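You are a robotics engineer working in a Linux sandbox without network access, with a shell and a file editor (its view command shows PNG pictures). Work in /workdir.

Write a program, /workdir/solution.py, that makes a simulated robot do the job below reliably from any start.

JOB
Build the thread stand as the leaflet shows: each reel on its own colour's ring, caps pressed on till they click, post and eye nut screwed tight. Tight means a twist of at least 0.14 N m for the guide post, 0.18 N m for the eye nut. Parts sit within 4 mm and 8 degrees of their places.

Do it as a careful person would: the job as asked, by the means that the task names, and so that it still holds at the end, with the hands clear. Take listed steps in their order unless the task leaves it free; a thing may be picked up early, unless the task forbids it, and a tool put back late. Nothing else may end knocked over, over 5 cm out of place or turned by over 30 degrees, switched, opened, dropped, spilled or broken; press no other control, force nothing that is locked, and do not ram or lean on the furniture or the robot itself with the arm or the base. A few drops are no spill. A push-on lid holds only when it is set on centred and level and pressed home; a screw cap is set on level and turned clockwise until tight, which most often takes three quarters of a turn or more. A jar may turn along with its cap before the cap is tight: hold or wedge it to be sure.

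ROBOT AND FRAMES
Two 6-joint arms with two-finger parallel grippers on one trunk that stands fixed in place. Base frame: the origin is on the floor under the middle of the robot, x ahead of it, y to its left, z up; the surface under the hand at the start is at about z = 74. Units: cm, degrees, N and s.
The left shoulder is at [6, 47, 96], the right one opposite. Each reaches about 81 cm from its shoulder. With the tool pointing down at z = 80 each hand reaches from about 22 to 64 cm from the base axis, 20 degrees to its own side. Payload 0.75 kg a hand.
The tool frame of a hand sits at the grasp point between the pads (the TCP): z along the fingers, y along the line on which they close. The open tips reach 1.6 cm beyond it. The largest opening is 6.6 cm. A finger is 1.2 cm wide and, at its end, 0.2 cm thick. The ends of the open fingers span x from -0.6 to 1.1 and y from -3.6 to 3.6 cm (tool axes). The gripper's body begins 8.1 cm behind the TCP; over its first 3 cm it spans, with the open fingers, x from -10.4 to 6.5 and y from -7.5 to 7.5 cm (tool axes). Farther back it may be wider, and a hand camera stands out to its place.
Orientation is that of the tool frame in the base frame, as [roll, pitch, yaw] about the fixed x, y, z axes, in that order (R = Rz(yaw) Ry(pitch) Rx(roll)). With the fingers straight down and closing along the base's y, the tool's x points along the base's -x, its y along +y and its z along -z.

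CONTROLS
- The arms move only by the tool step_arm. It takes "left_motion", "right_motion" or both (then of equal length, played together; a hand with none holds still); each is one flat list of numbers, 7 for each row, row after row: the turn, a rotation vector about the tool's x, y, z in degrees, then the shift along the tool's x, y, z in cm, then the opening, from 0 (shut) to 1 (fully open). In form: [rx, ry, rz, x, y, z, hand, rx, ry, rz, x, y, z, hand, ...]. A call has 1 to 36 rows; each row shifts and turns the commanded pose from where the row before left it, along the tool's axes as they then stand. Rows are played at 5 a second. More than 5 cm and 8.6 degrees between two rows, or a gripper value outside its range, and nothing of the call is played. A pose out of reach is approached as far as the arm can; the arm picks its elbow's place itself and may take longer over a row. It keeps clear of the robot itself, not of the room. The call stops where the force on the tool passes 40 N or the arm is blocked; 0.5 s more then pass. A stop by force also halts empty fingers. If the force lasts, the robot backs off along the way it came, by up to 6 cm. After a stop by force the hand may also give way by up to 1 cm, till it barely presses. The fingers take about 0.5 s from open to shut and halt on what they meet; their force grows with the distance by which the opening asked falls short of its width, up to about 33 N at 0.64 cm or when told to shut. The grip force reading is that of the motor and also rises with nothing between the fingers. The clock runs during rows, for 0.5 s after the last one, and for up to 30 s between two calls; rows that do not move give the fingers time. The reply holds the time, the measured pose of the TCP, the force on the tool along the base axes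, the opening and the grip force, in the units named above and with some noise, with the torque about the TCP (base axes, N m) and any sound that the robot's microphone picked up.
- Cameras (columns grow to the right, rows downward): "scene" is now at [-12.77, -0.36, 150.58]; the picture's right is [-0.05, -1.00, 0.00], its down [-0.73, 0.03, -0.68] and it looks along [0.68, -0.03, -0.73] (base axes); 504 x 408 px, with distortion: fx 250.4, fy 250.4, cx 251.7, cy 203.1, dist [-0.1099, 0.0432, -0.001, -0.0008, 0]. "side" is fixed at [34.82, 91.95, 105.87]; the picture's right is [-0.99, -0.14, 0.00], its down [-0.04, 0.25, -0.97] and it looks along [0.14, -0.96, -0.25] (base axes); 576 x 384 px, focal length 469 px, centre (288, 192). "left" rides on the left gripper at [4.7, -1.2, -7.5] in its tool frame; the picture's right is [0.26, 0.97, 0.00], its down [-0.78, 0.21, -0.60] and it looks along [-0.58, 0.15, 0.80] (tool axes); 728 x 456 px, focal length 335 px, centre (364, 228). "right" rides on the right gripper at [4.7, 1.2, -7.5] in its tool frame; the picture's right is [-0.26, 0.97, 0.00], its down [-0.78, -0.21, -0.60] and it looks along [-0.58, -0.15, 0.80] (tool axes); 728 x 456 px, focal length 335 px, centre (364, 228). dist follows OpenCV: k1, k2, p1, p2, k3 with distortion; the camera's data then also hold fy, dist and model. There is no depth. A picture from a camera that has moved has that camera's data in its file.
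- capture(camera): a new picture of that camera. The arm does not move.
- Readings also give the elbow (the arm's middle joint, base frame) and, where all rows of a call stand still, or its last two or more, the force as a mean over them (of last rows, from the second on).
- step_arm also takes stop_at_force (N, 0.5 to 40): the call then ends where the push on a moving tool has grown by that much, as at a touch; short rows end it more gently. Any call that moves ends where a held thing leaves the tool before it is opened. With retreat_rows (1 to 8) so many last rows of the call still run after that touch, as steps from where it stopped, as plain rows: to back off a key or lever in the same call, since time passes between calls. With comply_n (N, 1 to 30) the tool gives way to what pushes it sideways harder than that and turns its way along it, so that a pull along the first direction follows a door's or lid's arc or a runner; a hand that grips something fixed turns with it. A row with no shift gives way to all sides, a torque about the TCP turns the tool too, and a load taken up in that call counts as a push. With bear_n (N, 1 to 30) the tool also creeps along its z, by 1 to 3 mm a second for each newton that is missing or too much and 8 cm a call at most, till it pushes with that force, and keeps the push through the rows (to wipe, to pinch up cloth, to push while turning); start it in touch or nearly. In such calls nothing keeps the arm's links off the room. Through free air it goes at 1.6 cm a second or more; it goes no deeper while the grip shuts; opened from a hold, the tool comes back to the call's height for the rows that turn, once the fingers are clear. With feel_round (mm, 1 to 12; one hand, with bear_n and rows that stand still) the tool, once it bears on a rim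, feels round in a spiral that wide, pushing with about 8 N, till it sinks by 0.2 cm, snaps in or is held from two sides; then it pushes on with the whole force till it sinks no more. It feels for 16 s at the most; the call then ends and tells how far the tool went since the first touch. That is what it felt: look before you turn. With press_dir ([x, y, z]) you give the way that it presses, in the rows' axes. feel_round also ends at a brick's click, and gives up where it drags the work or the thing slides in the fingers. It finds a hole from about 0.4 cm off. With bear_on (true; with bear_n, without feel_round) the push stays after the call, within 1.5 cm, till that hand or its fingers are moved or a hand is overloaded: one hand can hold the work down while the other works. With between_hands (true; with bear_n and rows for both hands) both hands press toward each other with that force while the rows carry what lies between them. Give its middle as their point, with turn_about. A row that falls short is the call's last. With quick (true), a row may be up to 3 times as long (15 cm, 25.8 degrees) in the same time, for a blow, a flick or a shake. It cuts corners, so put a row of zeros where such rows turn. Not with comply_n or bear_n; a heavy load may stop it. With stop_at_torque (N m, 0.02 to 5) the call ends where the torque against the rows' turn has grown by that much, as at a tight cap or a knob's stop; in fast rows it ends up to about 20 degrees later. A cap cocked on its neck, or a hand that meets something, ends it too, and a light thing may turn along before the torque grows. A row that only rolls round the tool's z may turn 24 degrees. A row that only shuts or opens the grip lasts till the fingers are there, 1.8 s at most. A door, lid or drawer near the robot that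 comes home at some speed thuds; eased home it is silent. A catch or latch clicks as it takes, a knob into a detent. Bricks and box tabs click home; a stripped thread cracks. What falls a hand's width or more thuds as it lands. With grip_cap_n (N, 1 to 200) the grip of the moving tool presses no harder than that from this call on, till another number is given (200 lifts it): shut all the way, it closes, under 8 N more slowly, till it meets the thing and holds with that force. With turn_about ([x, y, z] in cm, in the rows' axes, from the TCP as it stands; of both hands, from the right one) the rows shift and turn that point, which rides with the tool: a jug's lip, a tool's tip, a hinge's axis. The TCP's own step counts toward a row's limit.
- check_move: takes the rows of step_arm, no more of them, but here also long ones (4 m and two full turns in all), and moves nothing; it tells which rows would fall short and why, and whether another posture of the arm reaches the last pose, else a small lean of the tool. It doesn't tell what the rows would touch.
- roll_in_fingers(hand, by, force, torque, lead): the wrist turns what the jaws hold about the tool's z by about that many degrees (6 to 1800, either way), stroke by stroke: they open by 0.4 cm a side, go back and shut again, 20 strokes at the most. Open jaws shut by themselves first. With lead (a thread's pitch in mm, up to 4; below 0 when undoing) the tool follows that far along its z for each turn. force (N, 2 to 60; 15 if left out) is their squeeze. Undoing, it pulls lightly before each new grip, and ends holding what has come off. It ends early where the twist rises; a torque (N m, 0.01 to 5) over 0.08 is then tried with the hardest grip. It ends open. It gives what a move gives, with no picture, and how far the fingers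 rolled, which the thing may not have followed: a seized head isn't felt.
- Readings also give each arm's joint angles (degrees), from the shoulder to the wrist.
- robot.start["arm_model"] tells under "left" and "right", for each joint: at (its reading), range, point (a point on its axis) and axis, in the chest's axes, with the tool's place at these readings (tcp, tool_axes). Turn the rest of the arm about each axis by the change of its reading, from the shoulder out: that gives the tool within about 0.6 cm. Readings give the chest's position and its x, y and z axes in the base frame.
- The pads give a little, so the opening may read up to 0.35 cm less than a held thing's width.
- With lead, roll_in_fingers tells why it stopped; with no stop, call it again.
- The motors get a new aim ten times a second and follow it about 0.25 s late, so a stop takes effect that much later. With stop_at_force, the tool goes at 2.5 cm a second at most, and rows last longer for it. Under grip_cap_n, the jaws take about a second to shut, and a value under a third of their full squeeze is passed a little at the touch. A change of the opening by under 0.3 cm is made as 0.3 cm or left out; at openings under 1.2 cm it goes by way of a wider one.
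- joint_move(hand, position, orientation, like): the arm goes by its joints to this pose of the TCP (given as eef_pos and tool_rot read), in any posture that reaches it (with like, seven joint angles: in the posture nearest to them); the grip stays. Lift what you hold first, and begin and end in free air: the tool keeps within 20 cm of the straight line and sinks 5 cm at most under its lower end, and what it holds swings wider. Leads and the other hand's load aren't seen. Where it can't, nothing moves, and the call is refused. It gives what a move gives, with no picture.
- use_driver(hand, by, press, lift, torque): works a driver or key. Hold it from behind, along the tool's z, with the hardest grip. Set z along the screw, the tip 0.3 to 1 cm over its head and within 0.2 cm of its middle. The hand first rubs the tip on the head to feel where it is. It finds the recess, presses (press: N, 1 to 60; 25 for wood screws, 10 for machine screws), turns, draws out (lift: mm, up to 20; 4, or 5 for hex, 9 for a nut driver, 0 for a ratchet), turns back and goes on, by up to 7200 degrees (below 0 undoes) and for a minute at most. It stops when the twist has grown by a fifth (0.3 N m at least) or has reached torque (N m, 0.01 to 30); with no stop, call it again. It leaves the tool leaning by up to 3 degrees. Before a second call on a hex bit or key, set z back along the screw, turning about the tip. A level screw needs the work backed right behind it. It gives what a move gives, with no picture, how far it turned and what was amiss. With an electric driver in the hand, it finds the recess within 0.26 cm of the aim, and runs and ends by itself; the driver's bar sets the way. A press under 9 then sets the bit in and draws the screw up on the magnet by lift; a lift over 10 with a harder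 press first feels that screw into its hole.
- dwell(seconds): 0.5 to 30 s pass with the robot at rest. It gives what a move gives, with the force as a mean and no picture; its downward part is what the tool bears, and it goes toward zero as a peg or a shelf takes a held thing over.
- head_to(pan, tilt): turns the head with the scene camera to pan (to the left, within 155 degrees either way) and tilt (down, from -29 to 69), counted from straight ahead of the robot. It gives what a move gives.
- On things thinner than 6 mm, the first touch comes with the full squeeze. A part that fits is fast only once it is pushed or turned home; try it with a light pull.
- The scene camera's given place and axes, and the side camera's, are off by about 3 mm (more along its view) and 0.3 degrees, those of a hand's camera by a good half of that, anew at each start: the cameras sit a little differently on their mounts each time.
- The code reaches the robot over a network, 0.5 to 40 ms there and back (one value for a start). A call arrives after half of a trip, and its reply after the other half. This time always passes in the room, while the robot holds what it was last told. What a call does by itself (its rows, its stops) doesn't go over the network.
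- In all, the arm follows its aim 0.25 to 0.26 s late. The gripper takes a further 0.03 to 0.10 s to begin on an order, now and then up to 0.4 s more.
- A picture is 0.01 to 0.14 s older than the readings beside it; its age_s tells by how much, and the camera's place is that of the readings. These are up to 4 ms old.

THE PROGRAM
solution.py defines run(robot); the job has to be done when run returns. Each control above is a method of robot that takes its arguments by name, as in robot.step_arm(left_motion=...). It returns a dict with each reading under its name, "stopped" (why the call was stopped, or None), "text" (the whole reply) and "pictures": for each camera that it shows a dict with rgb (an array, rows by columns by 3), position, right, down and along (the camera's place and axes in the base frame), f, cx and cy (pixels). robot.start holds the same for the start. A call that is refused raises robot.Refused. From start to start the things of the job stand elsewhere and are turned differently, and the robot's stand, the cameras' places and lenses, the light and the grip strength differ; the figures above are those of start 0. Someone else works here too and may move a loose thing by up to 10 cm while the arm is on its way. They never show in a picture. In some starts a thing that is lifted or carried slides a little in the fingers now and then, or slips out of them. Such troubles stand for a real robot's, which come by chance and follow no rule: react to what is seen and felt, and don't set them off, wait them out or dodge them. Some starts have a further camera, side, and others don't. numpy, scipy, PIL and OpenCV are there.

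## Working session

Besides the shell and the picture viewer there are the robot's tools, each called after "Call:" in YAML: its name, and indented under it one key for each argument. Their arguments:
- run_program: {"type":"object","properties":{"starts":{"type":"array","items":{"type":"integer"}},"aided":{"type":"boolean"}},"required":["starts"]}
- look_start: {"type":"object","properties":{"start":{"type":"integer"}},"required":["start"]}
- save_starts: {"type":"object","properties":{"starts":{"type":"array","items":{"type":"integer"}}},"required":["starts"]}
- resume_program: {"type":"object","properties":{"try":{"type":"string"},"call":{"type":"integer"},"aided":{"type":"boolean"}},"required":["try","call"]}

Start 0 reads:
time: 0.0
left_eef_pos: [27.84, 8.07, 105.89]
left_tool_rot: [178.8, -0.6, 179.8]
left_ft_force: [0.0, 0.2, -0.2]
left_moment: [-0.03, 0.0, 0.01]
left_grip_width: 6.6
left_gripper_force: 0.0
left_joint angles: [60.7, 18.7, 0.0, 64.8, 0.0, 97.8, 60.5]
left_elbow: [13.5, 33.7, 122.51]
right_eef_pos: [31.88, -15.28, 106.32]
right_tool_rot: [-179.0, -0.8, -179.8]
right_ft_force: [0.8, 0.1, 0.8]
right_moment: [-0.02, 0.01, -0.01]
right_grip_width: 6.6
right_gripper_force: 0.0
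right_joint angles: [50.8, 10.8, 0.0, 75.6, 0.1, 94.9, 50.5]
right_elbow: [13.18, -38.1, 124.4]
chest position: [-0.01, -0.0, 95.99]
chest axes: [[1.0, 0.0, 0.0], [0.0, 1.0, 0.0], [0.0, 0.0, 1.0]]
head pan, tilt: [-2.6, 47.3]
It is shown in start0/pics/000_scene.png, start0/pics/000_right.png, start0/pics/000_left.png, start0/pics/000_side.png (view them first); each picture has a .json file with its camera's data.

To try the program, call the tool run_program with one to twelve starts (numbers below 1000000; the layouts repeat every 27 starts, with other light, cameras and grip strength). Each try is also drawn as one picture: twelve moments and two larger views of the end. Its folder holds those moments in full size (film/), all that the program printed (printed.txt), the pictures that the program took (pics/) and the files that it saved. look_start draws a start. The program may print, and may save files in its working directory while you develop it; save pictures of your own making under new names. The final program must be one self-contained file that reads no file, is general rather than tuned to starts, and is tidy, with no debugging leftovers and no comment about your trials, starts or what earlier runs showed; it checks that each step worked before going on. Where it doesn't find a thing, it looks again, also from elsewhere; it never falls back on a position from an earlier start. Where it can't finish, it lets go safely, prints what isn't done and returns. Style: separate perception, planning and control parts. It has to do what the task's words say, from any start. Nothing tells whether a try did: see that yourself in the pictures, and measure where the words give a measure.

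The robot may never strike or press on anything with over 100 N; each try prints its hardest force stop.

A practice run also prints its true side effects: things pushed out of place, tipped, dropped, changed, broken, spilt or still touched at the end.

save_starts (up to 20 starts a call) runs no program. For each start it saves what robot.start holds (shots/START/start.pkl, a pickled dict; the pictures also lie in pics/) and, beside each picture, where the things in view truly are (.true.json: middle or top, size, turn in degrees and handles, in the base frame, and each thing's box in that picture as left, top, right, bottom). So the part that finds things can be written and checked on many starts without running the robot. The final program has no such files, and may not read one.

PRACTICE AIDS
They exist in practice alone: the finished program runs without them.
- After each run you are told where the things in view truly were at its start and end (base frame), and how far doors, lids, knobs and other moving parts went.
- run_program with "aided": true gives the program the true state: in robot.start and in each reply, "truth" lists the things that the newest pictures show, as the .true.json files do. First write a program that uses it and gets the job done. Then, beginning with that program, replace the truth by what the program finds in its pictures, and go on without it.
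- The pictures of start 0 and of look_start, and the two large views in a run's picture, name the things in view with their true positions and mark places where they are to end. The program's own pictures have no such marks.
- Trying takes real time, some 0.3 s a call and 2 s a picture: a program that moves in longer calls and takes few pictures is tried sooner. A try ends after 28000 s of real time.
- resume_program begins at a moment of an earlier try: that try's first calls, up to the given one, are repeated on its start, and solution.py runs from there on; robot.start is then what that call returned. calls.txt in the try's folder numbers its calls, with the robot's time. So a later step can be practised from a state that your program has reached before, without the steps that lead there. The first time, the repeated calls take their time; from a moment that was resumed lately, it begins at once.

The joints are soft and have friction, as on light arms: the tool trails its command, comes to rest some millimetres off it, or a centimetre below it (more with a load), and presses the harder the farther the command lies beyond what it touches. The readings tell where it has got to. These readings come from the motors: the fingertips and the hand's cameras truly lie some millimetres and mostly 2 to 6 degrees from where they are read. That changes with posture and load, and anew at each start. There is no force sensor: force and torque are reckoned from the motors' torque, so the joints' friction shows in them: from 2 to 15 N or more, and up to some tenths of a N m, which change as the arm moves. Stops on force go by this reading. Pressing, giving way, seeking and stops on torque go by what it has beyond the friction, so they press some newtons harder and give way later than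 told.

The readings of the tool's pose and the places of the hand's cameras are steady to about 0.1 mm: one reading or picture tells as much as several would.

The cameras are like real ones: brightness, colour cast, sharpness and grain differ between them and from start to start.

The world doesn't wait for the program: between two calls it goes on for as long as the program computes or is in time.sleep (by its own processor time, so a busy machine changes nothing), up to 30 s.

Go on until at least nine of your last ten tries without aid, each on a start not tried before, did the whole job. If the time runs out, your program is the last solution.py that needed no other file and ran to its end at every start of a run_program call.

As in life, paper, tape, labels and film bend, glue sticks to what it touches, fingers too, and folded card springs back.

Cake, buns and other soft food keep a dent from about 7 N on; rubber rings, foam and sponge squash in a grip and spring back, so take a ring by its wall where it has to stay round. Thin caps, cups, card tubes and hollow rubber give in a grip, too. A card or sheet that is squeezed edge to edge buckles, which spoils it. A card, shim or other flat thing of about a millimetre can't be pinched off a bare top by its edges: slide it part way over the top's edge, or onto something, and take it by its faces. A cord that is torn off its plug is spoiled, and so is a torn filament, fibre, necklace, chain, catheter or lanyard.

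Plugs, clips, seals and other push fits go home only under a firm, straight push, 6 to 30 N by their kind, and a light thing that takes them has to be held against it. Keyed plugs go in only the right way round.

```bash
cd /workdir; ls -laR . | head -100; nproc; free -g; python3 -c "import cv2, numpy, scipy; print(cv2.__version__, numpy.__version__, scipy.__version__)"; pip list 2>/dev/null
```

```text
.:
total 16
drwxr-xr-x  4 agent agent 4096 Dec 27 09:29 .
drwxr-xr-x 22 root  root  4096 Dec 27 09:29 ..
drwxr-xr-x  2 agent agent 4096 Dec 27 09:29 pics
drwxr-xr-x  3 agent agent 4096 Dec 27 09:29 start0

./pics:
total 8
drwxr-xr-x 2 agent agent 4096 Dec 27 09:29 .
drwxr-xr-x 4 agent agent 4096 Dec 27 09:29 ..

./start0:
total 12
drwxr-xr-x 3 agent agent 4096 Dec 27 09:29 .
drwxr-xr-x 4 agent agent 4096 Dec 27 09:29 ..
drwxr-xr-x 2 agent agent 4096 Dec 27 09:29 pics

./start0/pics:
total 1532
drwxr-xr-x 2 agent agent   4096 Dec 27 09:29 .
drwxr-xr-x 3 agent agent   4096 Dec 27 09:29 ..
-rw-r--r-- 1 agent agent    195 Jan  1  1970 000_left.json
-rw-r--r-- 1 agent agent 478619 Jan  1  1970 000_left.png
-rw-r--r-- 1 agent agent    198 Jan  1  1970 000_right.json
-rw-r--r-- 1 agent agent 484922 Jan  1  1970 000_right.png
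-rw-r--r-- 1 agent agent    276 Jan  1  1970 000_scene.json
-rw-r--r-- 1 agent agent 256697 Jan  1  1970 000_scene.png
-rw-r--r-- 1 agent agent    193 Jan  1  1970 000_side.json
-rw-r--r-- 1 agent agent 318899 Jan  1  1970 000_side.png
2
               total        used        free      shared  buff/cache   available
Mem:               3           0           3           0           0           3
Swap:              0           0           0
4.12.0 2.3.5 1.16.1
```

View /workdir/start0/pics/000_scene.png

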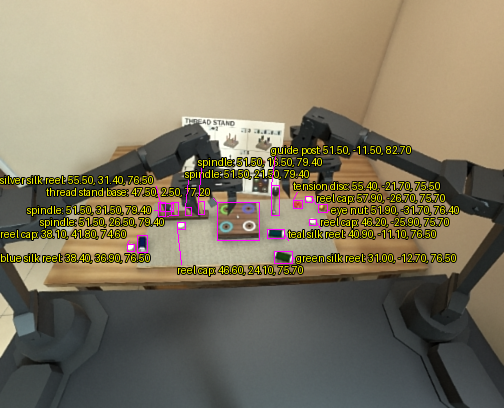

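View /workdir/start0/pics/000_right.png

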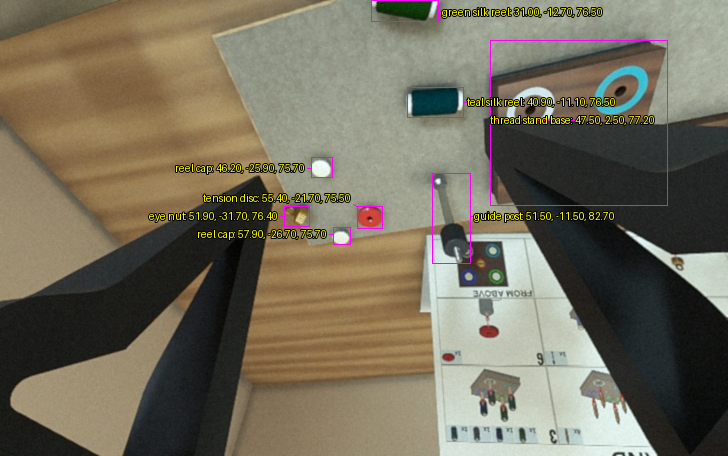

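View /workdir/start0/pics/000_left.png

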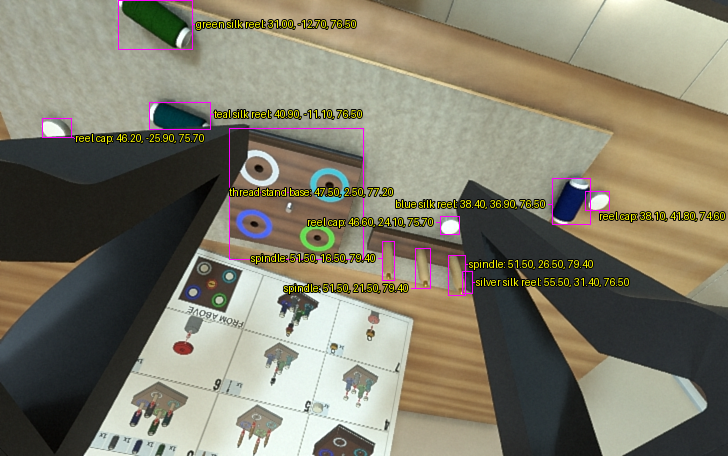

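View /workdir/start0/pics/000_side.png

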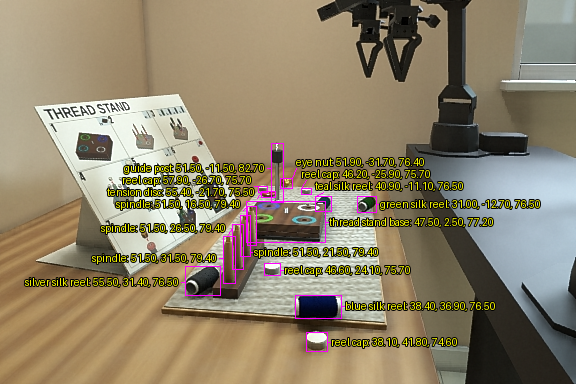

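Call:
save_starts:
  starts: [0,1,2,3,4,5,6,7,8,9,10,11,12,13,14,15,16,17,18,19]

```text
shots/0: start.pkl, pics/000_scene.true.json, pics/000_right.true.json, pics/000_left.true.json, pics/000_side.true.json
shots/1: start.pkl, pics/000_scene.true.json, pics/000_right.true.json, pics/000_left.true.json, pics/000_side.true.json
shots/2: start.pkl, pics/000_scene.true.json, pics/000_right.true.json, pics/000_left.true.json, pics/000_side.true.json
shots/3: start.pkl, pics/000_scene.true.json, pics/000_right.true.json, pics/000_left.true.json, pics/000_side.true.json
shots/4: start.pkl, pics/000_scene.true.json, pics/000_right.true.json, pics/000_left.true.json, pics/000_side.true.json
shots/5: start.pkl, pics/000_scene.true.json, pics/000_right.true.json, pics/000_left.true.json, pics/000_side.true.json
shots/6: start.pkl, pics/000_scene.true.json, pics/000_right.true.json, pics/000_left.true.json, pics/000_side.true.json
shots/7: start.pkl, pics/000_scene.true.json, pics/000_right.true.json, pics/000_left.true.json, pics/000_side.true.json
shots/8: start.pkl, pics/000_scene.true.json, pics/000_right.true.json, pics/000_left.true.json, pics/000_side.true.json
shots/9: start.pkl, pics/000_scene.true.json, pics/000_right.true.json, pics/000_left.true.json, pics/000_side.true.json
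shots/10: start.pkl, pics/000_scene.true.json, pics/000_right.true.json, pics/000_left.true.json, pics/000_side.true.json
shots/11: start.pkl, pics/000_scene.true.json, pics/000_right.true.json, pics/000_left.true.json, pics/000_side.true.json
shots/12: start.pkl, pics/000_scene.true.json, pics/000_right.true.json, pics/000_left.true.json, pics/000_side.true.json
shots/13: start.pkl, pics/000_scene.true.json, pics/000_right.true.json, pics/000_left.true.json, pics/000_side.true.json
shots/14: start.pkl, pics/000_scene.true.json, pics/000_right.true.json, pics/000_left.true.json, pics/000_side.true.json
shots/15: start.pkl, pics/000_scene.true.json, pics/000_right.true.json, pics/000_left.true.json, pics/000_side.true.json
shots/16: start.pkl, pics/000_scene.true.json, pics/000_right.true.json, pics/000_left.true.json, pics/000_side.true.json
shots/17: start.pkl, pics/000_scene.true.json, pics/000_right.true.json, pics/000_left.true.json, pics/000_side.true.json
shots/18: start.pkl, pics/000_scene.true.json, pics/000_right.true.json, pics/000_left.true.json, pics/000_side.true.json
shots/19: start.pkl, pics/000_scene.true.json, pics/000_right.true.json, pics/000_left.true.json, pics/000_side.true.json
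```

```bash
cd /workdir; cat start0/pics/*.json; ls; ls shots/0 shots/0/pics; cat shots/0/pics/*scene.true.json
```

```text
{"position": [23.14, 6.76, 113.52], "right": [-0.2516, 0.9676, 0.0238], "down": [0.7832, 0.1891, 0.5923], "along": [0.5686, 0.1676, -0.8054], "f": 335.3, "cx": 364.0, "cy": 228.0, "age_s": 0.098}{"position": [27.24, -13.91, 114.02], "right": [0.2542, 0.967, -0.0187], "down": [0.7847, -0.1949, 0.5883], "along": [0.5652, -0.1643, -0.8084], "f": 335.3, "cx": 364.0, "cy": 228.0, "age_s": 0.096}{"position": [-12.77, -0.36, 150.58], "right": [-0.0454, -0.999, 0.0], "down": [-0.7341, 0.0334, -0.6782], "along": [0.6775, -0.0308, -0.7349], "f": 250.4, "cx": 251.7, "cy": 203.1, "fy": 250.4, "dist": [-0.1099, 0.0432, -0.001, -0.0008, 0], "model": "radial", "age_s": 0.091}{"position": [34.82, 91.95, 105.87], "right": [-0.99, -0.1407, 0.0], "down": [-0.035, 0.2461, -0.9686], "along": [0.1363, -0.959, -0.2486], "f": 468.8, "cx": 288.0, "cy": 192.0, "age_s": 0.083}pics
shots
start0
shots/0:
pics
start.pkl

shots/0/pics:
000_left.json
000_left.png
000_left.true.json
000_right.json
000_right.png
000_right.true.json
000_scene.json
000_scene.png
000_scene.true.json
000_side.json
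000_side.png
000_side.true.json
{"time_s": 0.0, "things": [{"name": "thread stand base", "centre": [47.5, 2.5, 77.2], "size": [15.0, 15.0, 4.3], "yaw": -90.0, "tilt": 0, "foot_top_z": [75.1, 79.4], "box": [217, 202, 259, 240]}, {"name": "spindle", "centre": [51.5, 31.5, 79.4], "size": [1.4, 1.4, 8.3], "yaw": -90.0, "tilt": 0, "foot_top_z": [75.2, 83.5], "box": [158, 202, 165, 216]}, {"name": "teal silk reel", "centre": [40.9, -11.1, 76.5], "size": [2.7, 2.7, 5.8], "yaw": -2.0, "tilt": 90, "foot_top_z": [75.1, 77.8], "box": [267, 229, 284, 238]}, {"name": "spindle", "centre": [51.5, 26.5, 79.4], "size": [1.4, 1.4, 8.3], "yaw": -90.0, "tilt": 0, "foot_top_z": [75.2, 83.5], "box": [171, 202, 178, 215]}, {"name": "silver silk reel", "centre": [55.5, 31.4, 76.5], "size": [2.7, 2.7, 5.8], "yaw": -2.0, "tilt": 90, "foot_top_z": [75.1, 77.8], "box": [160, 203, 173, 211]}, {"name": "spindle", "centre": [51.5, 21.5, 79.4], "size": [1.4, 1.4, 8.3], "yaw": -90.0, "tilt": 0, "foot_top_z": [75.2, 83.5], "box": [185, 207, 191, 215]}, {"name": "blue silk reel", "centre": [38.4, 36.9, 76.5], "size": [2.7, 2.7, 5.8], "yaw": 69.0, "tilt": 90, "foot_top_z": [75.1, 77.8], "box": [137, 235, 147, 252]}, {"name": "spindle", "centre": [51.5, 16.5, 79.4], "size": [1.4, 1.4, 8.3], "yaw": -90.0, "tilt": 0, "foot_top_z": [75.2, 83.5], "box": [198, 201, 204, 214]}, {"name": "green silk reel", "centre": [31.0, -12.7, 76.5], "size": [2.7, 2.7, 5.8], "yaw": -3.0, "tilt": 90, "foot_top_z": [75.1, 77.8], "box": [274, 251, 292, 263]}, {"name": "tension disc", "centre": [55.4, -21.7, 75.5], "size": [3.7, 3.7, 0.9], "yaw": -169.0, "tilt": 0, "foot_top_z": [75.1, 76.0], "box": [293, 200, 302, 208]}, {"name": "reel cap", "centre": [46.6, 24.1, 75.7], "size": [2.6, 2.5, 1.2], "yaw": 33.0, "tilt": 0, "foot_top_z":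 [75.1, 76.3], "box": [177, 222, 185, 229]}, {"name": "reel cap", "centre": [38.1, 41.8, 74.6], "size": [2.6, 2.5, 1.2], "yaw": -128.0, "tilt": 0, "foot_top_z": [74.0, 75.2], "box": [127, 244, 134, 251]}, {"name": "reel cap", "centre": [57.9, -26.7, 75.7], "size": [2.6, 2.5, 1.2], "yaw": 164.0, "tilt": 0, "foot_top_z": [75.1, 76.3], "box": [305, 196, 312, 202]}, {"name": "reel cap", "centre": [46.2, -25.9, 75.7], "size": [2.6, 2.5, 1.2], "yaw": 78.0, "tilt": 0, "foot_top_z": [75.1, 76.3], "box": [309, 219, 316, 225]}, {"name": "guide post", "centre": [51.5, -11.5, 82.7], "size": [2.6, 2.6, 15.2], "yaw": -90.0, "tilt": 0, "foot_top_z": [75.1, 90.3], "box": [271, 185, 279, 215]}, {"name": "eye nut", "centre": [51.9, -31.7, 76.4], "size": [2.5, 2.5, 3.1], "yaw": -133.0, "tilt": 90, "foot_top_z": [75.1, 77.6], "box": [318, 204, 327, 212]}]}
```

Call:
save_starts:
  starts: [20,21,22,23,24,25,26,27,28,29,30,31,32,33,34,35,36,37,38,39]

```text
shots/20: start.pkl, pics/000_scene.true.json, pics/000_right.true.json, pics/000_left.true.json, pics/000_side.true.json
shots/21: start.pkl, pics/000_scene.true.json, pics/000_right.true.json, pics/000_left.true.json, pics/000_side.true.json
shots/22: start.pkl, pics/000_scene.true.json, pics/000_right.true.json, pics/000_left.true.json, pics/000_side.true.json
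shots/23: start.pkl, pics/000_scene.true.json, pics/000_right.true.json, pics/000_left.true.json, pics/000_side.true.json
shots/24: start.pkl, pics/000_scene.true.json, pics/000_right.true.json, pics/000_left.true.json, pics/000_side.true.json
shots/25: start.pkl, pics/000_scene.true.json, pics/000_right.true.json, pics/000_left.true.json, pics/000_side.true.json
shots/26: start.pkl, pics/000_scene.true.json, pics/000_right.true.json, pics/000_left.true.json, pics/000_side.true.json
shots/27: start.pkl, pics/000_scene.true.json, pics/000_right.true.json, pics/000_left.true.json, pics/000_side.true.json
shots/28: start.pkl, pics/000_scene.true.json, pics/000_right.true.json, pics/000_left.true.json, pics/000_side.true.json
shots/29: start.pkl, pics/000_scene.true.json, pics/000_right.true.json, pics/000_left.true.json, pics/000_side.true.json
shots/30: start.pkl, pics/000_scene.true.json, pics/000_right.true.json, pics/000_left.true.json, pics/000_side.true.json
shots/31: start.pkl, pics/000_scene.true.json, pics/000_right.true.json, pics/000_left.true.json, pics/000_side.true.json
shots/32: start.pkl, pics/000_scene.true.json, pics/000_right.true.json, pics/000_left.true.json, pics/000_side.true.json
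shots/33: start.pkl, pics/000_scene.true.json, pics/000_right.true.json, pics/000_left.true.json, pics/000_side.true.json
shots/34: start.pkl, pics/000_scene.true.json, pics/000_right.true.json, pics/000_left.true.json, pics/000_side.true.json
shots/35: start.pkl, pics/000_scene.true.json, pics/000_right.true.json, pics/000_left.true.json, pics/000_side.true.json
shots/36: start.pkl, pics/000_scene.true.json, pics/000_right.true.json, pics/000_left.true.json, pics/000_side.true.json
shots/37: start.pkl, pics/000_scene.true.json, pics/000_right.true.json, pics/000_left.true.json, pics/000_side.true.json
shots/38: start.pkl, pics/000_scene.true.json, pics/000_right.true.json, pics/000_left.true.json, pics/000_side.true.json
shots/39: start.pkl, pics/000_scene.true.json, pics/000_right.true.json, pics/000_left.true.json, pics/000_side.true.json
```

```bash
cd /workdir; cat > /tmp/a.py <<'E'
import pickle, json, numpy as np
s=pickle.load(open('shots/0/start.pkl','rb'))
for k,v in s.items():
    if k=='pictures':
        for c,p in v.items(): print(c,{kk:(vv.shape if kk=='rgb' else vv) for kk,vv in p.items()})
    else: print(k,':',v)
E
python3 /tmp/a.py
```

```text
stopped : None
text : time: 0.0
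left_eef_pos: [27.84, 8.07, 105.89]
left_tool_rot: [178.8, -0.6, 179.8]
left_ft_force: [0.0, 0.2, -0.2]
left_moment: [-0.03, 0.0, 0.01]
left_grip_width: 6.6
left_gripper_force: 0.0
left_joint angles: [60.7, 18.7, 0.0, 64.8, 0.0, 97.8, 60.5]
left_elbow: [13.5, 33.7, 122.51]
right_eef_pos: [31.88, -15.28, 106.32]
right_tool_rot: [-179.0, -0.8, -179.8]
right_ft_force: [0.8, 0.1, 0.8]
right_moment: [-0.02, 0.01, -0.01]
right_grip_width: 6.6
right_gripper_force: 0.0
right_joint angles: [50.8, 10.8, 0.0, 75.6, 0.1, 94.9, 50.5]
right_elbow: [13.18, -38.1, 124.4]
chest position: [-0.01, -0.0, 95.99]
chest axes: [[1.0, 0.0, 0.0], [0.0, 1.0, 0.0], [0.0, 0.0, 1.0]]
head pan, tilt: [-2.6, 47.3]
time : 0.0
left_eef_pos : [27.84, 8.07, 105.89]
left_tool_rot : [178.8, -0.6, 179.8]
left_ft_force : [0.0, 0.2, -0.2]
left_moment : [-0.03, 0.0, 0.01]
left_grip_width : 6.6
left_gripper_force : 0.0
left_joint angles : [60.7, 18.7, 0.0, 64.8, 0.0, 97.8, 60.5]
left_elbow : [13.5, 33.7, 122.51]
right_eef_pos : [31.88, -15.28, 106.32]
right_tool_rot : [-179.0, -0.8, -179.8]
right_ft_force : [0.8, 0.1, 0.8]
right_moment : [-0.02, 0.01, -0.01]
right_grip_width : 6.6
right_gripper_force : 0.0
right_joint angles : [50.8, 10.8, 0.0, 75.6, 0.1, 94.9, 50.5]
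right_elbow : [13.18, -38.1, 124.4]
chest position : [-0.01, -0.0, 95.99]
chest axes : [[1.0, 0.0, 0.0], [0.0, 1.0, 0.0], [0.0, 0.0, 1.0]]
head pan, tilt : [-2.6, 47.3]
scene {'position': array([-12.77,  -0.36, 150.58]), 'right': array([-0.0454, -0.999 ,  0.    ]), 'down': array([-0.7341,  0.0334, -0.6782]), 'along': array([ 0.6775, -0.0308, -0.7349]), 'f': 250.4, 'cx': 251.7, 'cy': 203.1, 'fy': 250.4, 'dist': array([-0.1099,  0.0432, -0.001 , -0.0008,  0.    ]), 'model': 'radial', 'age_s': 0.091, 'rgb': (408, 504, 3)}
right {'position': array([ 27.24, -13.91, 114.02]), 'right': array([ 0.2542,  0.967 , -0.0187]), 'down': array([ 0.7847, -0.1949,  0.5883]), 'along': array([ 0.5652, -0.1643, -0.8084]), 'f': 335.3, 'cx': 364.0, 'cy': 228.0, 'age_s': 0.096, 'rgb': (456, 728, 3)}
left {'position': array([ 23.14,   6.76, 113.52]), 'right': array([-0.2516,  0.9676,  0.0238]), 'down': array([0.7832, 0.1891, 0.5923]), 'along': array([ 0.5686,  0.1676, -0.8054]), 'f': 335.3, 'cx': 364.0, 'cy': 228.0, 'age_s': 0.098, 'rgb': (456, 728, 3)}
side {'position': array([ 34.82,  91.95, 105.87]), 'right': array([-0.99  , -0.1407,  0.    ]), 'down': array([-0.035 ,  0.2461, -0.9686]), 'along': array([ 0.1363, -0.959 , -0.2486]), 'f': 468.8, 'cx': 288.0, 'cy': 192.0, 'age_s': 0.083, 'rgb': (384, 576, 3)}
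arm_model : {'left': {'at': [60.71, 18.73, 0.0, 64.84, 0.02, 97.77, 60.5], 'range': [[-175.0, 175.0], [-104.0, 70.0], [0.0, 0.0], [2.0, 178.0], [-175.0, 175.0], [-105.0, 126.0], [-175.0, 175.0]], 'point': [[6.0, 47.0, -4.81], [6.0, 47.0, 0.0], [6.0, 47.0, 0.0], [13.47, 33.68, 26.5], [23.19, 16.35, 28.74], [28.05, 7.68, 29.86], [27.93, 7.89, 19.39]], 'axis': [[0.0, 0.0, -1.0], [0.8722, 0.4892, 0.0], [0.0, 0.0, 0.0], [0.8722, 0.4892, 0.0], [-0.4861, 0.8667, -0.112], [0.8722, 0.4892, -0.0003], [0.0117, -0.0203, 0.9997]], 'slides': [False, False, False, False, False, False, False], 'tcp': [27.83, 8.08, 9.89], 'tool_axes': [[-0.9999, 0.0028, 0.011], [0.003, 0.9998, 0.0203], [-0.0109, 0.0203, -0.9997]]}, 'right': {'at': [50.77, 10.77, 0.0, 75.57, 0.05, 94.94, 50.53], 'range': [[-175.0, 175.0], [-104.0, 70.0], [0.0, 0.0], [2.0, 178.0], [-175.0, 175.0], [-105.0, 126.0], [-175.0, 175.0]], 'point': [[6.0, -47.0, -4.8], [6.0, -47.0, 0.0], [6.0, -47.0, 0.0], [13.25, -38.13, 28.36], [25.87, -22.67, 29.64], [32.18, -14.94, 30.28], [32.03, -15.11, 19.8]], 'axis': [[0.0, 0.0, 1.0], [-0.7746, 0.6325, 0.0], [0.0, 0.0, 0.0], [-0.7746, 0.6325, 0.0], [0.6312, 0.773, 0.0639], [-0.7746, 0.6325, 0.0009], [-0.0149, -0.0167, -0.9998]], 'slides': [False, False, False, False, False, False, False], 'tcp': [31.89, -15.27, 10.31], 'tool_axes': [[-0.9999, -0.0032, 0.0141], [-0.0035, 0.9999, -0.0167], [-0.0141, -0.0167, -0.9998]]}}
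```

```bash
cd /workdir; mkdir -p dev view; cat > /tmp/a.py <<'E'
import pickle, json, numpy as np, glob, cv2
for n in range(40):
    s=pickle.load(open(f'shots/{n}/start.pkl','rb'))
    T={}
    for f in glob.glob(f'shots/{n}/pics/*.true.json'):
        for t in json.load(open(f))['things']:
            T[(t['name'],tuple(t['centre']))]=t
    print('==',n, s['left_eef_pos'], s['right_eef_pos'], s['chest position'], s['head pan, tilt'], list(s['pictures']), [ (p['f'],p['rgb'].shape) for p in s['pictures'].values()])
    if n<6:
      for k in sorted(T): t=T[k]; print('   ',t['name'],t['centre'],t['size'],t['yaw'],t['tilt'],t['foot_top_z'], {kk:v for kk,v in t.items() if kk not in ('name','centre','size','yaw','tilt','foot_top_z','box')})
E
python3 /tmp/a.py
```

```text
== 0 [27.84, 8.07, 105.89] [31.88, -15.28, 106.32] [-0.01, -0.0, 95.99] [-2.6, 47.3] ['scene', 'right', 'left', 'side'] [(250.4, (408, 504, 3)), (335.3, (456, 728, 3)), (335.3, (456, 728, 3)), (468.8, (384, 576, 3))]
    blue silk reel [38.4, 36.9, 76.5] [2.7, 2.7, 5.8] 69.0 90 [75.1, 77.8] {}
    eye nut [51.9, -31.7, 76.4] [2.5, 2.5, 3.1] -133.0 90 [75.1, 77.6] {}
    green silk reel [31.0, -12.7, 76.5] [2.7, 2.7, 5.8] -3.0 90 [75.1, 77.8] {}
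    guide post [51.5, -11.5, 82.7] [2.6, 2.6, 15.2] -90.0 0 [75.1, 90.3] {}
    reel cap [38.1, 41.8, 74.6] [2.6, 2.5, 1.2] -128.0 0 [74.0, 75.2] {}
    reel cap [46.2, -25.9, 75.7] [2.6, 2.5, 1.2] 78.0 0 [75.1, 76.3] {}
    reel cap [46.6, 24.1, 75.7] [2.6, 2.5, 1.2] 33.0 0 [75.1, 76.3] {}
    reel cap [57.9, -26.7, 75.7] [2.6, 2.5, 1.2] 164.0 0 [75.1, 76.3] {}
    silver silk reel [55.5, 31.4, 76.5] [2.7, 2.7, 5.8] -2.0 90 [75.1, 77.8] {}
    spindle [51.5, 16.5, 79.4] [1.4, 1.4, 8.3] -90.0 0 [75.2, 83.5] {}
    spindle [51.5, 21.5, 79.4] [1.4, 1.4, 8.3] -90.0 0 [75.2, 83.5] {}
    spindle [51.5, 26.5, 79.4] [1.4, 1.4, 8.3] -90.0 0 [75.2, 83.5] {}
    spindle [51.5, 31.5, 79.4] [1.4, 1.4, 8.3] -90.0 0 [75.2, 83.5] {}
    teal silk reel [40.9, -11.1, 76.5] [2.7, 2.7, 5.8] -2.0 90 [75.1, 77.8] {}
    tension disc [55.4, -21.7, 75.5] [3.7, 3.7, 0.9] -169.0 0 [75.1, 76.0] {}
    thread stand base [47.5, 2.5, 77.2] [15.0, 15.0, 4.3] -90.0 0 [75.1, 79.4] {}
== 1 [34.74, 6.24, 101.59] [43.9, -33.76, 102.21] [-0.0, 0.01, 96.02] [3.2, 39.2] ['scene', 'right', 'left', 'side'] [(207.8, (408, 504, 3)), (335.3, (456, 728, 3)), (335.3, (456, 728, 3)), (498.5, (384, 576, 3))]
    blue silk reel [33.6, 35.3, 75.4] [2.7, 2.7, 5.8] -86.0 90 [73.5, 77.2] {}
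    eye nut [46.7, -41.1, 76.4] [2.5, 2.5, 3.1] 22.0 90 [75.1, 77.6] {}
    green silk reel [66.9, -30.9, 75.4] [2.7, 2.7, 5.8] -147.0 90 [73.5, 77.2] {}
    guide post [51.5, -21.5, 82.7] [2.6, 2.6, 15.2] -90.0 0 [75.1, 90.3] {}
    reel cap [42.5, 8.3, 75.7] [2.6, 2.5, 1.2] -78.0 0 [75.1, 76.3] {}
    reel cap [47.1, -24.7, 75.7] [2.6, 2.5, 1.2] -64.0 0 [75.1, 76.3] {}
    reel cap [49.0, 30.8, 74.6] [2.6, 2.5, 1.2] -51.0 0 [74.0, 75.2] {}
    reel cap [53.6, -38.0, 75.7] [2.6, 2.5, 1.2] 57.0 0 [75.1, 76.3] {}
    silver silk reel [45.5, 15.5, 76.5] [2.7, 2.7, 5.8] 1.0 90 [75.1, 77.8] {}
    spindle [51.5, 6.5, 79.4] [1.4, 1.4, 8.3] -90.0 0 [75.2, 83.5] {}
    spindle [51.5, 11.5, 79.4] [1.4, 1.4, 8.3] -90.0 0 [75.2, 83.5] {}
    spindle [51.5, 16.5, 79.4] [1.4, 1.4, 8.3] -90.0 0 [75.2, 83.5] {}
    spindle [51.5, 21.5, 79.4] [1.4, 1.4, 8.3] -90.0 0 [75.2, 83.5] {}
    teal silk reel [36.6, -24.5, 76.5] [2.7, 2.7, 5.8] 1.0 90 [75.1, 77.8] {}
    tension disc [57.3, -24.2, 75.5] [3.7, 3.7, 0.9] 177.0 0 [75.1, 76.0] {}
    thread stand base [48.1, -6.3, 77.2] [15.0, 15.0, 4.3] -175.0 0 [75.1, 79.4] {}
== 2 [26.33, 12.12, 107.84] [32.02, -14.99, 102.6] [-0.01, 0.01, 95.99] [1.2, 60.0] ['scene', 'right', 'left', 'side'] [(276.0, (408, 504, 3)), (335.3, (456, 728, 3)), (335.3, (456, 728, 3)), (527.5, (384, 576, 3))]
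    blue silk reel [42.8, 34.8, 76.5] [2.7, 2.7, 5.8] -3.0 90 [75.1, 77.8] {}
    eye nut [47.4, -24.7, 76.4] [2.5, 2.5, 3.1] -19.0 90 [75.1, 77.6] {}
    green silk reel [38.4, -19.9, 76.5] [2.7, 2.7, 5.8] -3.0 90 [75.1, 77.8] {}
    guide post [51.5, -11.5, 82.7] [2.6, 2.6, 15.2] -90.0 0 [75.1, 90.3] {}
    reel cap [30.6, -33.5, 75.1] [2.6, 2.5, 1.2] -111.0 26 [73.8, 76.3] {}
    reel cap [31.0, 12.9, 75.7] [2.6, 2.5, 1.2] -104.0 0 [75.1, 76.3] {}
    reel cap [32.7, 34.2, 75.7] [2.6, 2.5, 1.2] 109.0 0 [75.1, 76.3] {}
    reel cap [43.9, -35.7, 74.6] [2.6, 2.5, 1.2] 68.0 0 [74.0, 75.2] {}
    silver silk reel [37.7, 26.6, 76.5] [2.7, 2.7, 5.8] -3.0 90 [75.1, 77.8] {}
    spindle [51.5, 16.5, 79.4] [1.4, 1.4, 8.3] -90.0 0 [75.2, 83.5] {}
    spindle [51.5, 21.5, 79.4] [1.4, 1.4, 8.3] -90.0 0 [75.2, 83.5] {}
    spindle [51.5, 26.5, 79.4] [1.4, 1.4, 8.3] -90.0 0 [75.2, 83.5] {}
    spindle [51.5, 31.5, 79.4] [1.4, 1.4, 8.3] -90.0 0 [75.2, 83.5] {}
    teal silk reel [31.8, -18.5, 76.5] [2.7, 2.7, 5.8] 1.0 90 [75.1, 77.8] {}
    tension disc [56.3, -16.9, 75.5] [3.7, 3.7, 0.9] -38.0 0 [75.1, 76.0] {}
    thread stand base [49.5, 1.4, 77.2] [15.0, 15.0, 4.3] -14.0 0 [75.1, 79.4] {}
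== 3 [39.0, 14.9, 96.98] [33.07, -12.3, 100.14] [-0.0, 0.0, 96.0] [7.9, 57.1] ['scene', 'right', 'left', 'side'] [(264.4, (408, 504, 3)), (335.3, (456, 728, 3)), (335.3, (456, 728, 3)), (519.0, (384, 576, 3))]
    blue silk reel [45.5, 30.7, 76.5] [2.7, 2.7, 5.8] -3.0 90 [75.1, 77.8] {}
    eye nut [44.9, -30.0, 76.4] [2.5, 2.5, 3.1] 97.0 90 [75.1, 77.6] {}
    green silk reel [35.8, -30.3, 76.5] [2.7, 2.7, 5.8] -3.0 90 [75.1, 77.8] {}
    guide post [52.2, -11.6, 82.7] [2.6, 2.6, 15.2] -90.0 0 [75.1, 90.3] {}
    reel cap [31.1, -20.3, 75.7] [2.6, 2.5, 1.2] -22.0 0 [75.1, 76.3] {}
    reel cap [32.4, -4.8, 75.7] [2.6, 2.5, 1.2] 11.0 0 [75.1, 76.3] {}
    reel cap [45.0, 42.9, 74.6] [2.6, 2.5, 1.2] 62.0 0 [74.0, 75.2] {}
    reel cap [51.5, -24.6, 75.7] [2.6, 2.5, 1.2] -139.0 0 [75.1, 76.3] {}
    silver silk reel [35.8, 15.2, 76.5] [2.7, 2.7, 5.8] -3.0 90 [75.1, 77.8] {}
    spindle [52.1, 16.4, 79.4] [1.4, 1.4, 8.3] -90.0 0 [75.2, 83.5] {}
    spindle [52.1, 21.4, 79.4] [1.4, 1.4, 8.3] -90.0 0 [75.2, 83.5] {}
    spindle [52.1, 26.4, 79.4] [1.4, 1.4, 8.3] -90.0 0 [75.2, 83.5] {}
    spindle [52.1, 31.4, 79.4] [1.4, 1.4, 8.3] -90.0 0 [75.2, 83.5] {}
    teal silk reel [37.7, -21.4, 76.5] [2.7, 2.7, 5.8] -3.0 90 [75.1, 77.8] {}
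    tension disc [56.4, -19.2, 75.5] [3.7, 3.7, 0.9] 83.0 0 [75.1, 76.0] {}
    thread stand base [48.2, 2.4, 77.2] [15.0, 15.0, 4.3] -90.0 0 [75.1, 79.4] {}
== 4 [34.91, 5.09, 101.61] [36.06, -21.11, 102.37] [-0.0, 0.01, 96.03] [-5.6, 51.5] ['scene', 'right', 'left', 'side'] [(256.3, (408, 504, 3)), (335.3, (456, 728, 3)), (335.3, (456, 728, 3)), (527.5, (384, 576, 3))]
    blue silk reel [42.6, 30.7, 75.4] [2.7, 2.7, 5.8] -150.0 90 [74.0, 76.7] {}
    eye nut [51.7, -40.5, 76.4] [2.5, 2.5, 3.1] 155.0 90 [75.1, 77.6] {}
    green silk reel [41.2, -37.2, 76.5] [2.7, 2.7, 5.8] 4.0 90 [75.1, 77.8] {}
    guide post [51.5, -21.5, 82.7] [2.6, 2.6, 15.2] -90.0 0 [75.1, 90.3] {}
    reel cap [28.6, -20.6, 75.1] [2.6, 2.5, 1.2] 79.0 29 [73.9, 76.4] {}
    reel cap [32.3, 22.0, 75.7] [2.6, 2.5, 1.2] 61.0 0 [75.1, 76.3] {}
    reel cap [33.0, 5.5, 75.7] [2.6, 2.5, 1.2] -89.0 0 [75.1, 76.3] {}
    reel cap [47.2, -37.0, 75.7] [2.6, 2.5, 1.2] -113.0 0 [75.1, 76.3] {}
    silver silk reel [31.0, 16.9, 76.5] [2.7, 2.7, 5.8] 4.0 90 [75.1, 77.8] {}
    spindle [51.5, 6.5, 79.4] [1.4, 1.4, 8.3] -90.0 0 [75.2, 83.5] {}
    spindle [51.5, 11.5, 79.4] [1.4, 1.4, 8.3] -90.0 0 [75.2, 83.5] {}
    spindle [51.5, 16.5, 79.4] [1.4, 1.4, 8.3] -90.0 0 [75.2, 83.5] {}
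    spindle [51.5, 21.5, 79.4] [1.4, 1.4, 8.3] -90.0 0 [75.2, 83.5] {}
    teal silk reel [41.2, -17.9, 76.5] [2.7, 2.7, 5.8] 5.0 90 [75.1, 77.8] {}
    tension disc [57.3, -32.2, 75.5] [3.7, 3.7, 0.9] -68.0 0 [75.1, 76.0] {}
    thread stand base [49.2, -4.0, 77.2] [15.0, 15.0, 4.3] 5.0 0 [75.1, 79.4] {}
== 5 [36.49, 20.3, 101.72] [32.9, -12.85, 102.82] [-0.01, -0.0, 96.0] [4.4, 51.3] ['scene', 'right', 'left', 'side'] [(271.8, (408, 504, 3)), (335.3, (456, 728, 3)), (335.3, (456, 728, 3)), (527.5, (384, 576, 3))]
    blue silk reel [35.8, 28.9, 76.5] [2.7, 2.7, 5.8] -1.0 90 [75.1, 77.8] {}
    eye nut [46.1, -34.4, 75.0] [2.5, 2.5, 3.1] -54.0 115 [72.7, 77.3] {}
    green silk reel [31.3, -27.1, 76.5] [2.7, 2.7, 5.8] -158.0 90 [75.1, 77.8] {}
    guide post [51.5, -11.5, 82.7] [2.6, 2.6, 15.2] -90.0 0 [75.1, 90.3] {}
    reel cap [32.5, 2.8, 75.7] [2.6, 2.5, 1.2] 34.0 0 [75.1, 76.3] {}
    reel cap [34.2, 12.7, 75.7] [2.6, 2.5, 1.2] -100.0 0 [75.1, 76.3] {}
    reel cap [45.2, 39.7, 74.6] [2.6, 2.5, 1.2] 95.0 0 [74.0, 75.2] {}
    reel cap [50.9, -28.9, 75.7] [2.6, 2.5, 1.2] -173.0 0 [75.1, 76.3] {}
    silver silk reel [33.4, -7.3, 76.5] [2.7, 2.7, 5.8] -1.0 90 [75.1, 77.8] {}
    spindle [51.5, 16.5, 79.4] [1.4, 1.4, 8.3] -90.0 0 [75.2, 83.5] {}
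    spindle [51.5, 21.5, 79.4] [1.4, 1.4, 8.3] -90.0 0 [75.2, 83.5] {}
    spindle [51.5, 26.5, 79.4] [1.4, 1.4, 8.3] -90.0 0 [75.2, 83.5] {}
    spindle [51.5, 31.5, 79.4] [1.4, 1.4, 8.3] -90.0 0 [75.2, 83.5] {}
    teal silk reel [40.4, -8.2, 76.5] [2.7, 2.7, 5.8] -1.0 90 [75.1, 77.8] {}
    tension disc [58.7, -25.2, 75.5] [3.7, 3.7, 0.9] -19.0 0 [75.1, 76.0] {}
    thread stand base [47.5, 2.5, 77.2] [15.0, 15.0, 4.3] -90.0 0 [75.1, 79.4] {}
== 6 [36.04, 67.4, 105.25] [42.91, -30.63, 101.89] [-0.01, -0.02, 96.0] [-9.4, 51.8] ['scene', 'right', 'left', 'side'] [(227.0, (408, 504, 3)), (335.3, (456, 728, 3)), (335.3, (456, 728, 3)), (527.5, (384, 576, 3))]
== 7 [27.16, 10.06, 107.95] [32.04, -14.87, 104.89] [-0.0, -0.0, 96.0] [-1.7, 60.6] ['scene', 'right', 'left', 'side'] [(224.8, (408, 504, 3)), (335.3, (456, 728, 3)), (335.3, (456, 728, 3)), (424.3, (384, 576, 3))]
== 8 [27.01, 10.54, 105.85] [32.56, -13.74, 103.72] [0.02, 0.0, 96.01] [6.5, 49.5] ['scene', 'right', 'left', 'side'] [(238.2, (408, 504, 3)), (335.3, (456, 728, 3)), (335.3, (456, 728, 3)), (508.4, (384, 576, 3))]
== 9 [36.5, 66.35, 96.21] [39.38, -25.16, 100.81] [-0.02, -0.01, 96.0] [-11.0, 53.0] ['scene', 'right', 'left', 'side'] [(237.2, (408, 504, 3)), (335.3, (456, 728, 3)), (335.3, (456, 728, 3)), (494.5, (384, 576, 3))]
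== 10 [33.26, 70.81, 101.25] [32.49, -13.91, 105.09] [-0.01, 0.0, 95.99] [-0.8, 43.0] ['scene', 'right', 'left', 'side'] [(253.8, (408, 504, 3)), (335.3, (456, 728, 3)), (335.3, (456, 728, 3)), (527.5, (384, 576, 3))]
== 11 [32.12, 14.85, 103.62] [31.5, -16.07, 105.41] [-0.01, 0.01, 95.99] [5.0, 47.0] ['scene', 'right', 'left', 'side'] [(242.8, (408, 504, 3)), (335.3, (456, 728, 3)), (335.3, (456, 728, 3)), (527.5, (384, 576, 3))]
== 12 [33.78, 10.61, 104.64] [36.86, -19.6, 101.2] [0.01, -0.01, 96.0] [6.6, 47.6] ['scene', 'right', 'left', 'side'] [(230.1, (408, 504, 3)), (335.3, (456, 728, 3)), (335.3, (456, 728, 3)), (508.1, (384, 576, 3))]
== 13 [32.08, 15.01, 106.34] [32.29, -14.41, 105.28] [-0.02, 0.02, 96.0] [-9.0, 50.4] ['scene', 'right', 'left', 'side'] [(242.2, (408, 504, 3)), (335.3, (456, 728, 3)), (335.3, (456, 728, 3)), (527.5, (384, 576, 3))]
== 14 [32.94, 12.67, 99.26] [27.42, -9.07, 107.84] [0.01, -0.01, 96.0] [3.3, 41.6] ['scene', 'right', 'left', 'side'] [(224.8, (408, 504, 3)), (335.3, (456, 728, 3)), (335.3, (456, 728, 3)), (527.5, (384, 576, 3))]
== 15 [32.08, 14.84, 103.05] [30.6, -17.78, 109.53] [-0.0, -0.02, 96.0] [-3.1, 52.2] ['scene', 'right', 'left', 'side'] [(282.8, (408, 504, 3)), (335.3, (456, 728, 3)), (335.3, (456, 728, 3)), (527.5, (384, 576, 3))]
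== 16 [32.78, 13.2, 101.09] [36.79, -19.71, 101.61] [-0.01, 0.0, 95.99] [-14.4, 51.0] ['scene', 'right', 'left', 'side'] [(220.3, (408, 504, 3)), (335.3, (456, 728, 3)), (335.3, (456, 728, 3)), (500.0, (384, 576, 3))]
== 17 [32.36, 14.42, 103.55] [31.07, -16.94, 105.68] [0.0, -0.0, 95.99] [2.1, 46.6] ['scene', 'right', 'left', 'side'] [(269.9, (408, 504, 3)), (335.3, (456, 728, 3)), (335.3, (456, 728, 3)), (524.1, (384, 576, 3))]
== 18 [33.3, 11.92, 103.12] [40.35, -27.76, 99.38] [0.0, -0.02, 96.0] [7.8, 45.4] ['scene', 'right', 'left', 'side'] [(243.4, (408, 504, 3)), (335.3, (456, 728, 3)), (335.3, (456, 728, 3)), (473.4, (384, 576, 3))]
== 19 [27.27, 9.86, 106.21] [33.34, -11.61, 104.05] [-0.01, 0.0, 95.99] [-4.7, 45.3] ['scene', 'right', 'left', 'side'] [(234.0, (408, 504, 3)), (335.3, (456, 728, 3)), (335.3, (456, 728, 3)), (465.8, (384, 576, 3))]
== 20 [33.2, 12.2, 100.11] [26.23, -12.28, 108.94] [0.01, 0.01, 96.0] [5.7, 43.3] ['scene', 'right', 'left', 'side'] [(241.1, (408, 504, 3)), (335.3, (456, 728, 3)), (335.3, (456, 728, 3)), (441.7, (384, 576, 3))]
== 21 [27.22, 9.96, 105.92] [37.03, -19.24, 100.66] [-0.01, 0.01, 96.0] [-7.7, 44.3] ['scene', 'right', 'left', 'side'] [(257.0, (408, 504, 3)), (335.3, (456, 728, 3)), (335.3, (456, 728, 3)), (499.2, (384, 576, 3))]
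== 22 [31.86, 15.47, 104.85] [27.33, -9.34, 105.17] [0.0, 0.0, 96.0] [-4.8, 50.4] ['scene', 'right', 'left', 'side'] [(282.2, (408, 504, 3)), (335.3, (456, 728, 3)), (335.3, (456, 728, 3)), (527.5, (384, 576, 3))]
== 23 [26.98, 10.54, 106.49] [26.77, -10.89, 106.88] [-0.01, -0.0, 96.01] [6.1, 46.8] ['scene', 'right', 'left', 'side'] [(275.2, (408, 504, 3)), (335.3, (456, 728, 3)), (335.3, (456, 728, 3)), (458.1, (384, 576, 3))]
== 24 [33.32, 11.73, 101.24] [32.98, -25.75, 109.21] [-0.0, 0.01, 96.02] [0.0, 45.4] ['scene', 'right', 'left', 'side'] [(255.6, (408, 504, 3)), (335.3, (456, 728, 3)), (335.3, (456, 728, 3)), (502.7, (384, 576, 3))]
== 25 [26.29, 12.19, 108.4] [37.52, -18.15, 100.51] [-0.01, 0.01, 96.01] [-6.3, 57.2] ['scene', 'right', 'left', 'side'] [(222.8, (408, 504, 3)), (335.3, (456, 728, 3)), (335.3, (456, 728, 3)), (527.5, (384, 576, 3))]
== 26 [33.25, 12.02, 100.3] [31.17, -16.69, 104.6] [0.0, 0.02, 96.01] [6.4, 52.6] ['scene', 'right', 'left', 'side'] [(248.0, (408, 504, 3)), (335.3, (456, 728, 3)), (335.3, (456, 728, 3)), (451.4, (384, 576, 3))]
== 27 [32.93, 13.04, 104.74] [26.6, -11.36, 108.34] [0.0, -0.02, 96.01] [-1.3, 44.2] ['scene', 'right', 'left', 'side'] [(278.3, (408, 504, 3)), (335.3, (456, 728, 3)), (335.3, (456, 728, 3)), (460.2, (384, 576, 3))]
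== 28 [34.75, 6.18, 102.51] [38.9, -25.85, 102.83] [0.01, 0.02, 96.01] [4.5, 44.5] ['scene', 'right', 'left', 'side'] [(242.8, (408, 504, 3)), (335.3, (456, 728, 3)), (335.3, (456, 728, 3)), (467.4, (384, 576, 3))]
== 29 [32.62, 13.77, 105.45] [32.68, -13.39, 100.66] [0.0, 0.02, 96.0] [-0.3, 41.4] ['scene', 'right', 'left', 'side'] [(235.9, (408, 504, 3)), (335.3, (456, 728, 3)), (335.3, (456, 728, 3)), (487.3, (384, 576, 3))]
== 30 [27.5, 9.09, 108.04] [31.45, -16.14, 107.95] [-0.01, 0.01, 96.01] [-3.6, 59.1] ['scene', 'right', 'left', 'side'] [(263.5, (408, 504, 3)), (335.3, (456, 728, 3)), (335.3, (456, 728, 3)), (527.5, (384, 576, 3))]
== 31 [34.64, 6.75, 101.96] [44.53, -33.51, 101.83] [0.0, 0.0, 95.99] [-12.1, 53.3] ['scene', 'right', 'left', 'side'] [(218.7, (408, 504, 3)), (335.3, (456, 728, 3)), (335.3, (456, 728, 3)), (445.1, (384, 576, 3))]
== 32 [37.72, 17.81, 99.67] [33.23, -11.96, 103.46] [-0.01, -0.01, 95.99] [2.1, 60.2] ['scene', 'right', 'left', 'side'] [(263.3, (408, 504, 3)), (335.3, (456, 728, 3)), (335.3, (456, 728, 3)), (527.5, (384, 576, 3))]
== 33 [35.83, 67.27, 95.65] [31.06, -16.89, 107.74] [-0.01, -0.02, 95.98] [-0.5, 47.1] ['scene', 'right', 'left', 'side'] [(267.9, (408, 504, 3)), (335.3, (456, 728, 3)), (335.3, (456, 728, 3)), (527.5, (384, 576, 3))]
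== 34 [32.65, 13.56, 98.99] [30.18, -18.45, 108.46] [0.0, -0.0, 96.0] [1.0, 44.8] ['scene', 'right', 'left', 'side'] [(233.1, (408, 504, 3)), (335.3, (456, 728, 3)), (335.3, (456, 728, 3)), (437.5, (384, 576, 3))]
== 35 [31.81, 15.54, 102.24] [27.17, -9.85, 106.51] [0.0, -0.0, 96.0] [8.1, 48.8] ['scene', 'right', 'left', 'side'] [(258.0, (408, 504, 3)), (335.3, (456, 728, 3)), (335.3, (456, 728, 3)), (505.6, (384, 576, 3))]
== 36 [34.44, 7.75, 101.01] [32.95, -25.81, 108.49] [0.0, -0.01, 95.99] [-0.3, 53.8] ['scene', 'right', 'left', 'side'] [(269.7, (408, 504, 3)), (335.3, (456, 728, 3)), (335.3, (456, 728, 3)), (472.5, (384, 576, 3))]
== 37 [33.13, 12.34, 101.0] [30.62, -17.73, 106.61] [-0.01, -0.0, 95.99] [6.4, 43.3] ['scene', 'right', 'left', 'side'] [(240.2, (408, 504, 3)), (335.3, (456, 728, 3)), (335.3, (456, 728, 3)), (467.1, (384, 576, 3))]
== 38 [33.76, 10.33, 99.08] [38.1, -16.98, 97.08] [-0.01, 0.01, 96.0] [8.3, 52.2] ['scene', 'right', 'left', 'side'] [(261.5, (408, 504, 3)), (335.3, (456, 728, 3)), (335.3, (456, 728, 3)), (460.1, (384, 576, 3))]
== 39 [33.67, 10.86, 102.66] [38.7, -28.74, 106.29] [0.01, -0.01, 95.99] [-11.4, 39.9] ['scene', 'right', 'left', 'side'] [(225.0, (408, 504, 3)), (335.3, (456, 728, 3)), (335.3, (456, 728, 3)), (466.7, (384, 576, 3))]
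```

```bash
cd /workdir; cat > /tmp/a.py <<'E'
import pickle, json, numpy as np, glob, cv2
ims=[]
for n in range(12):
    s=pickle.load(open(f'shots/{n}/start.pkl','rb'))
    ims.append(s['pictures']['scene']['rgb'][50:330])
g=np.vstack([np.hstack(ims[i*3:i*3+3]) for i in range(4)])
cv2.imwrite('view/g.png',g[...,::-1])
s=pickle.load(open(f'shots/0/start.pkl','rb'))
a=s['pictures']['left']['rgb'][::-1,::-1]
cv2.imwrite('view/l.png',cv2.resize(a[0:360,200:680,::-1],None,fx=3,fy=3,interpolation=cv2.INTER_CUBIC))
E
python3 /tmp/a.py
```

```text
(no output)
```

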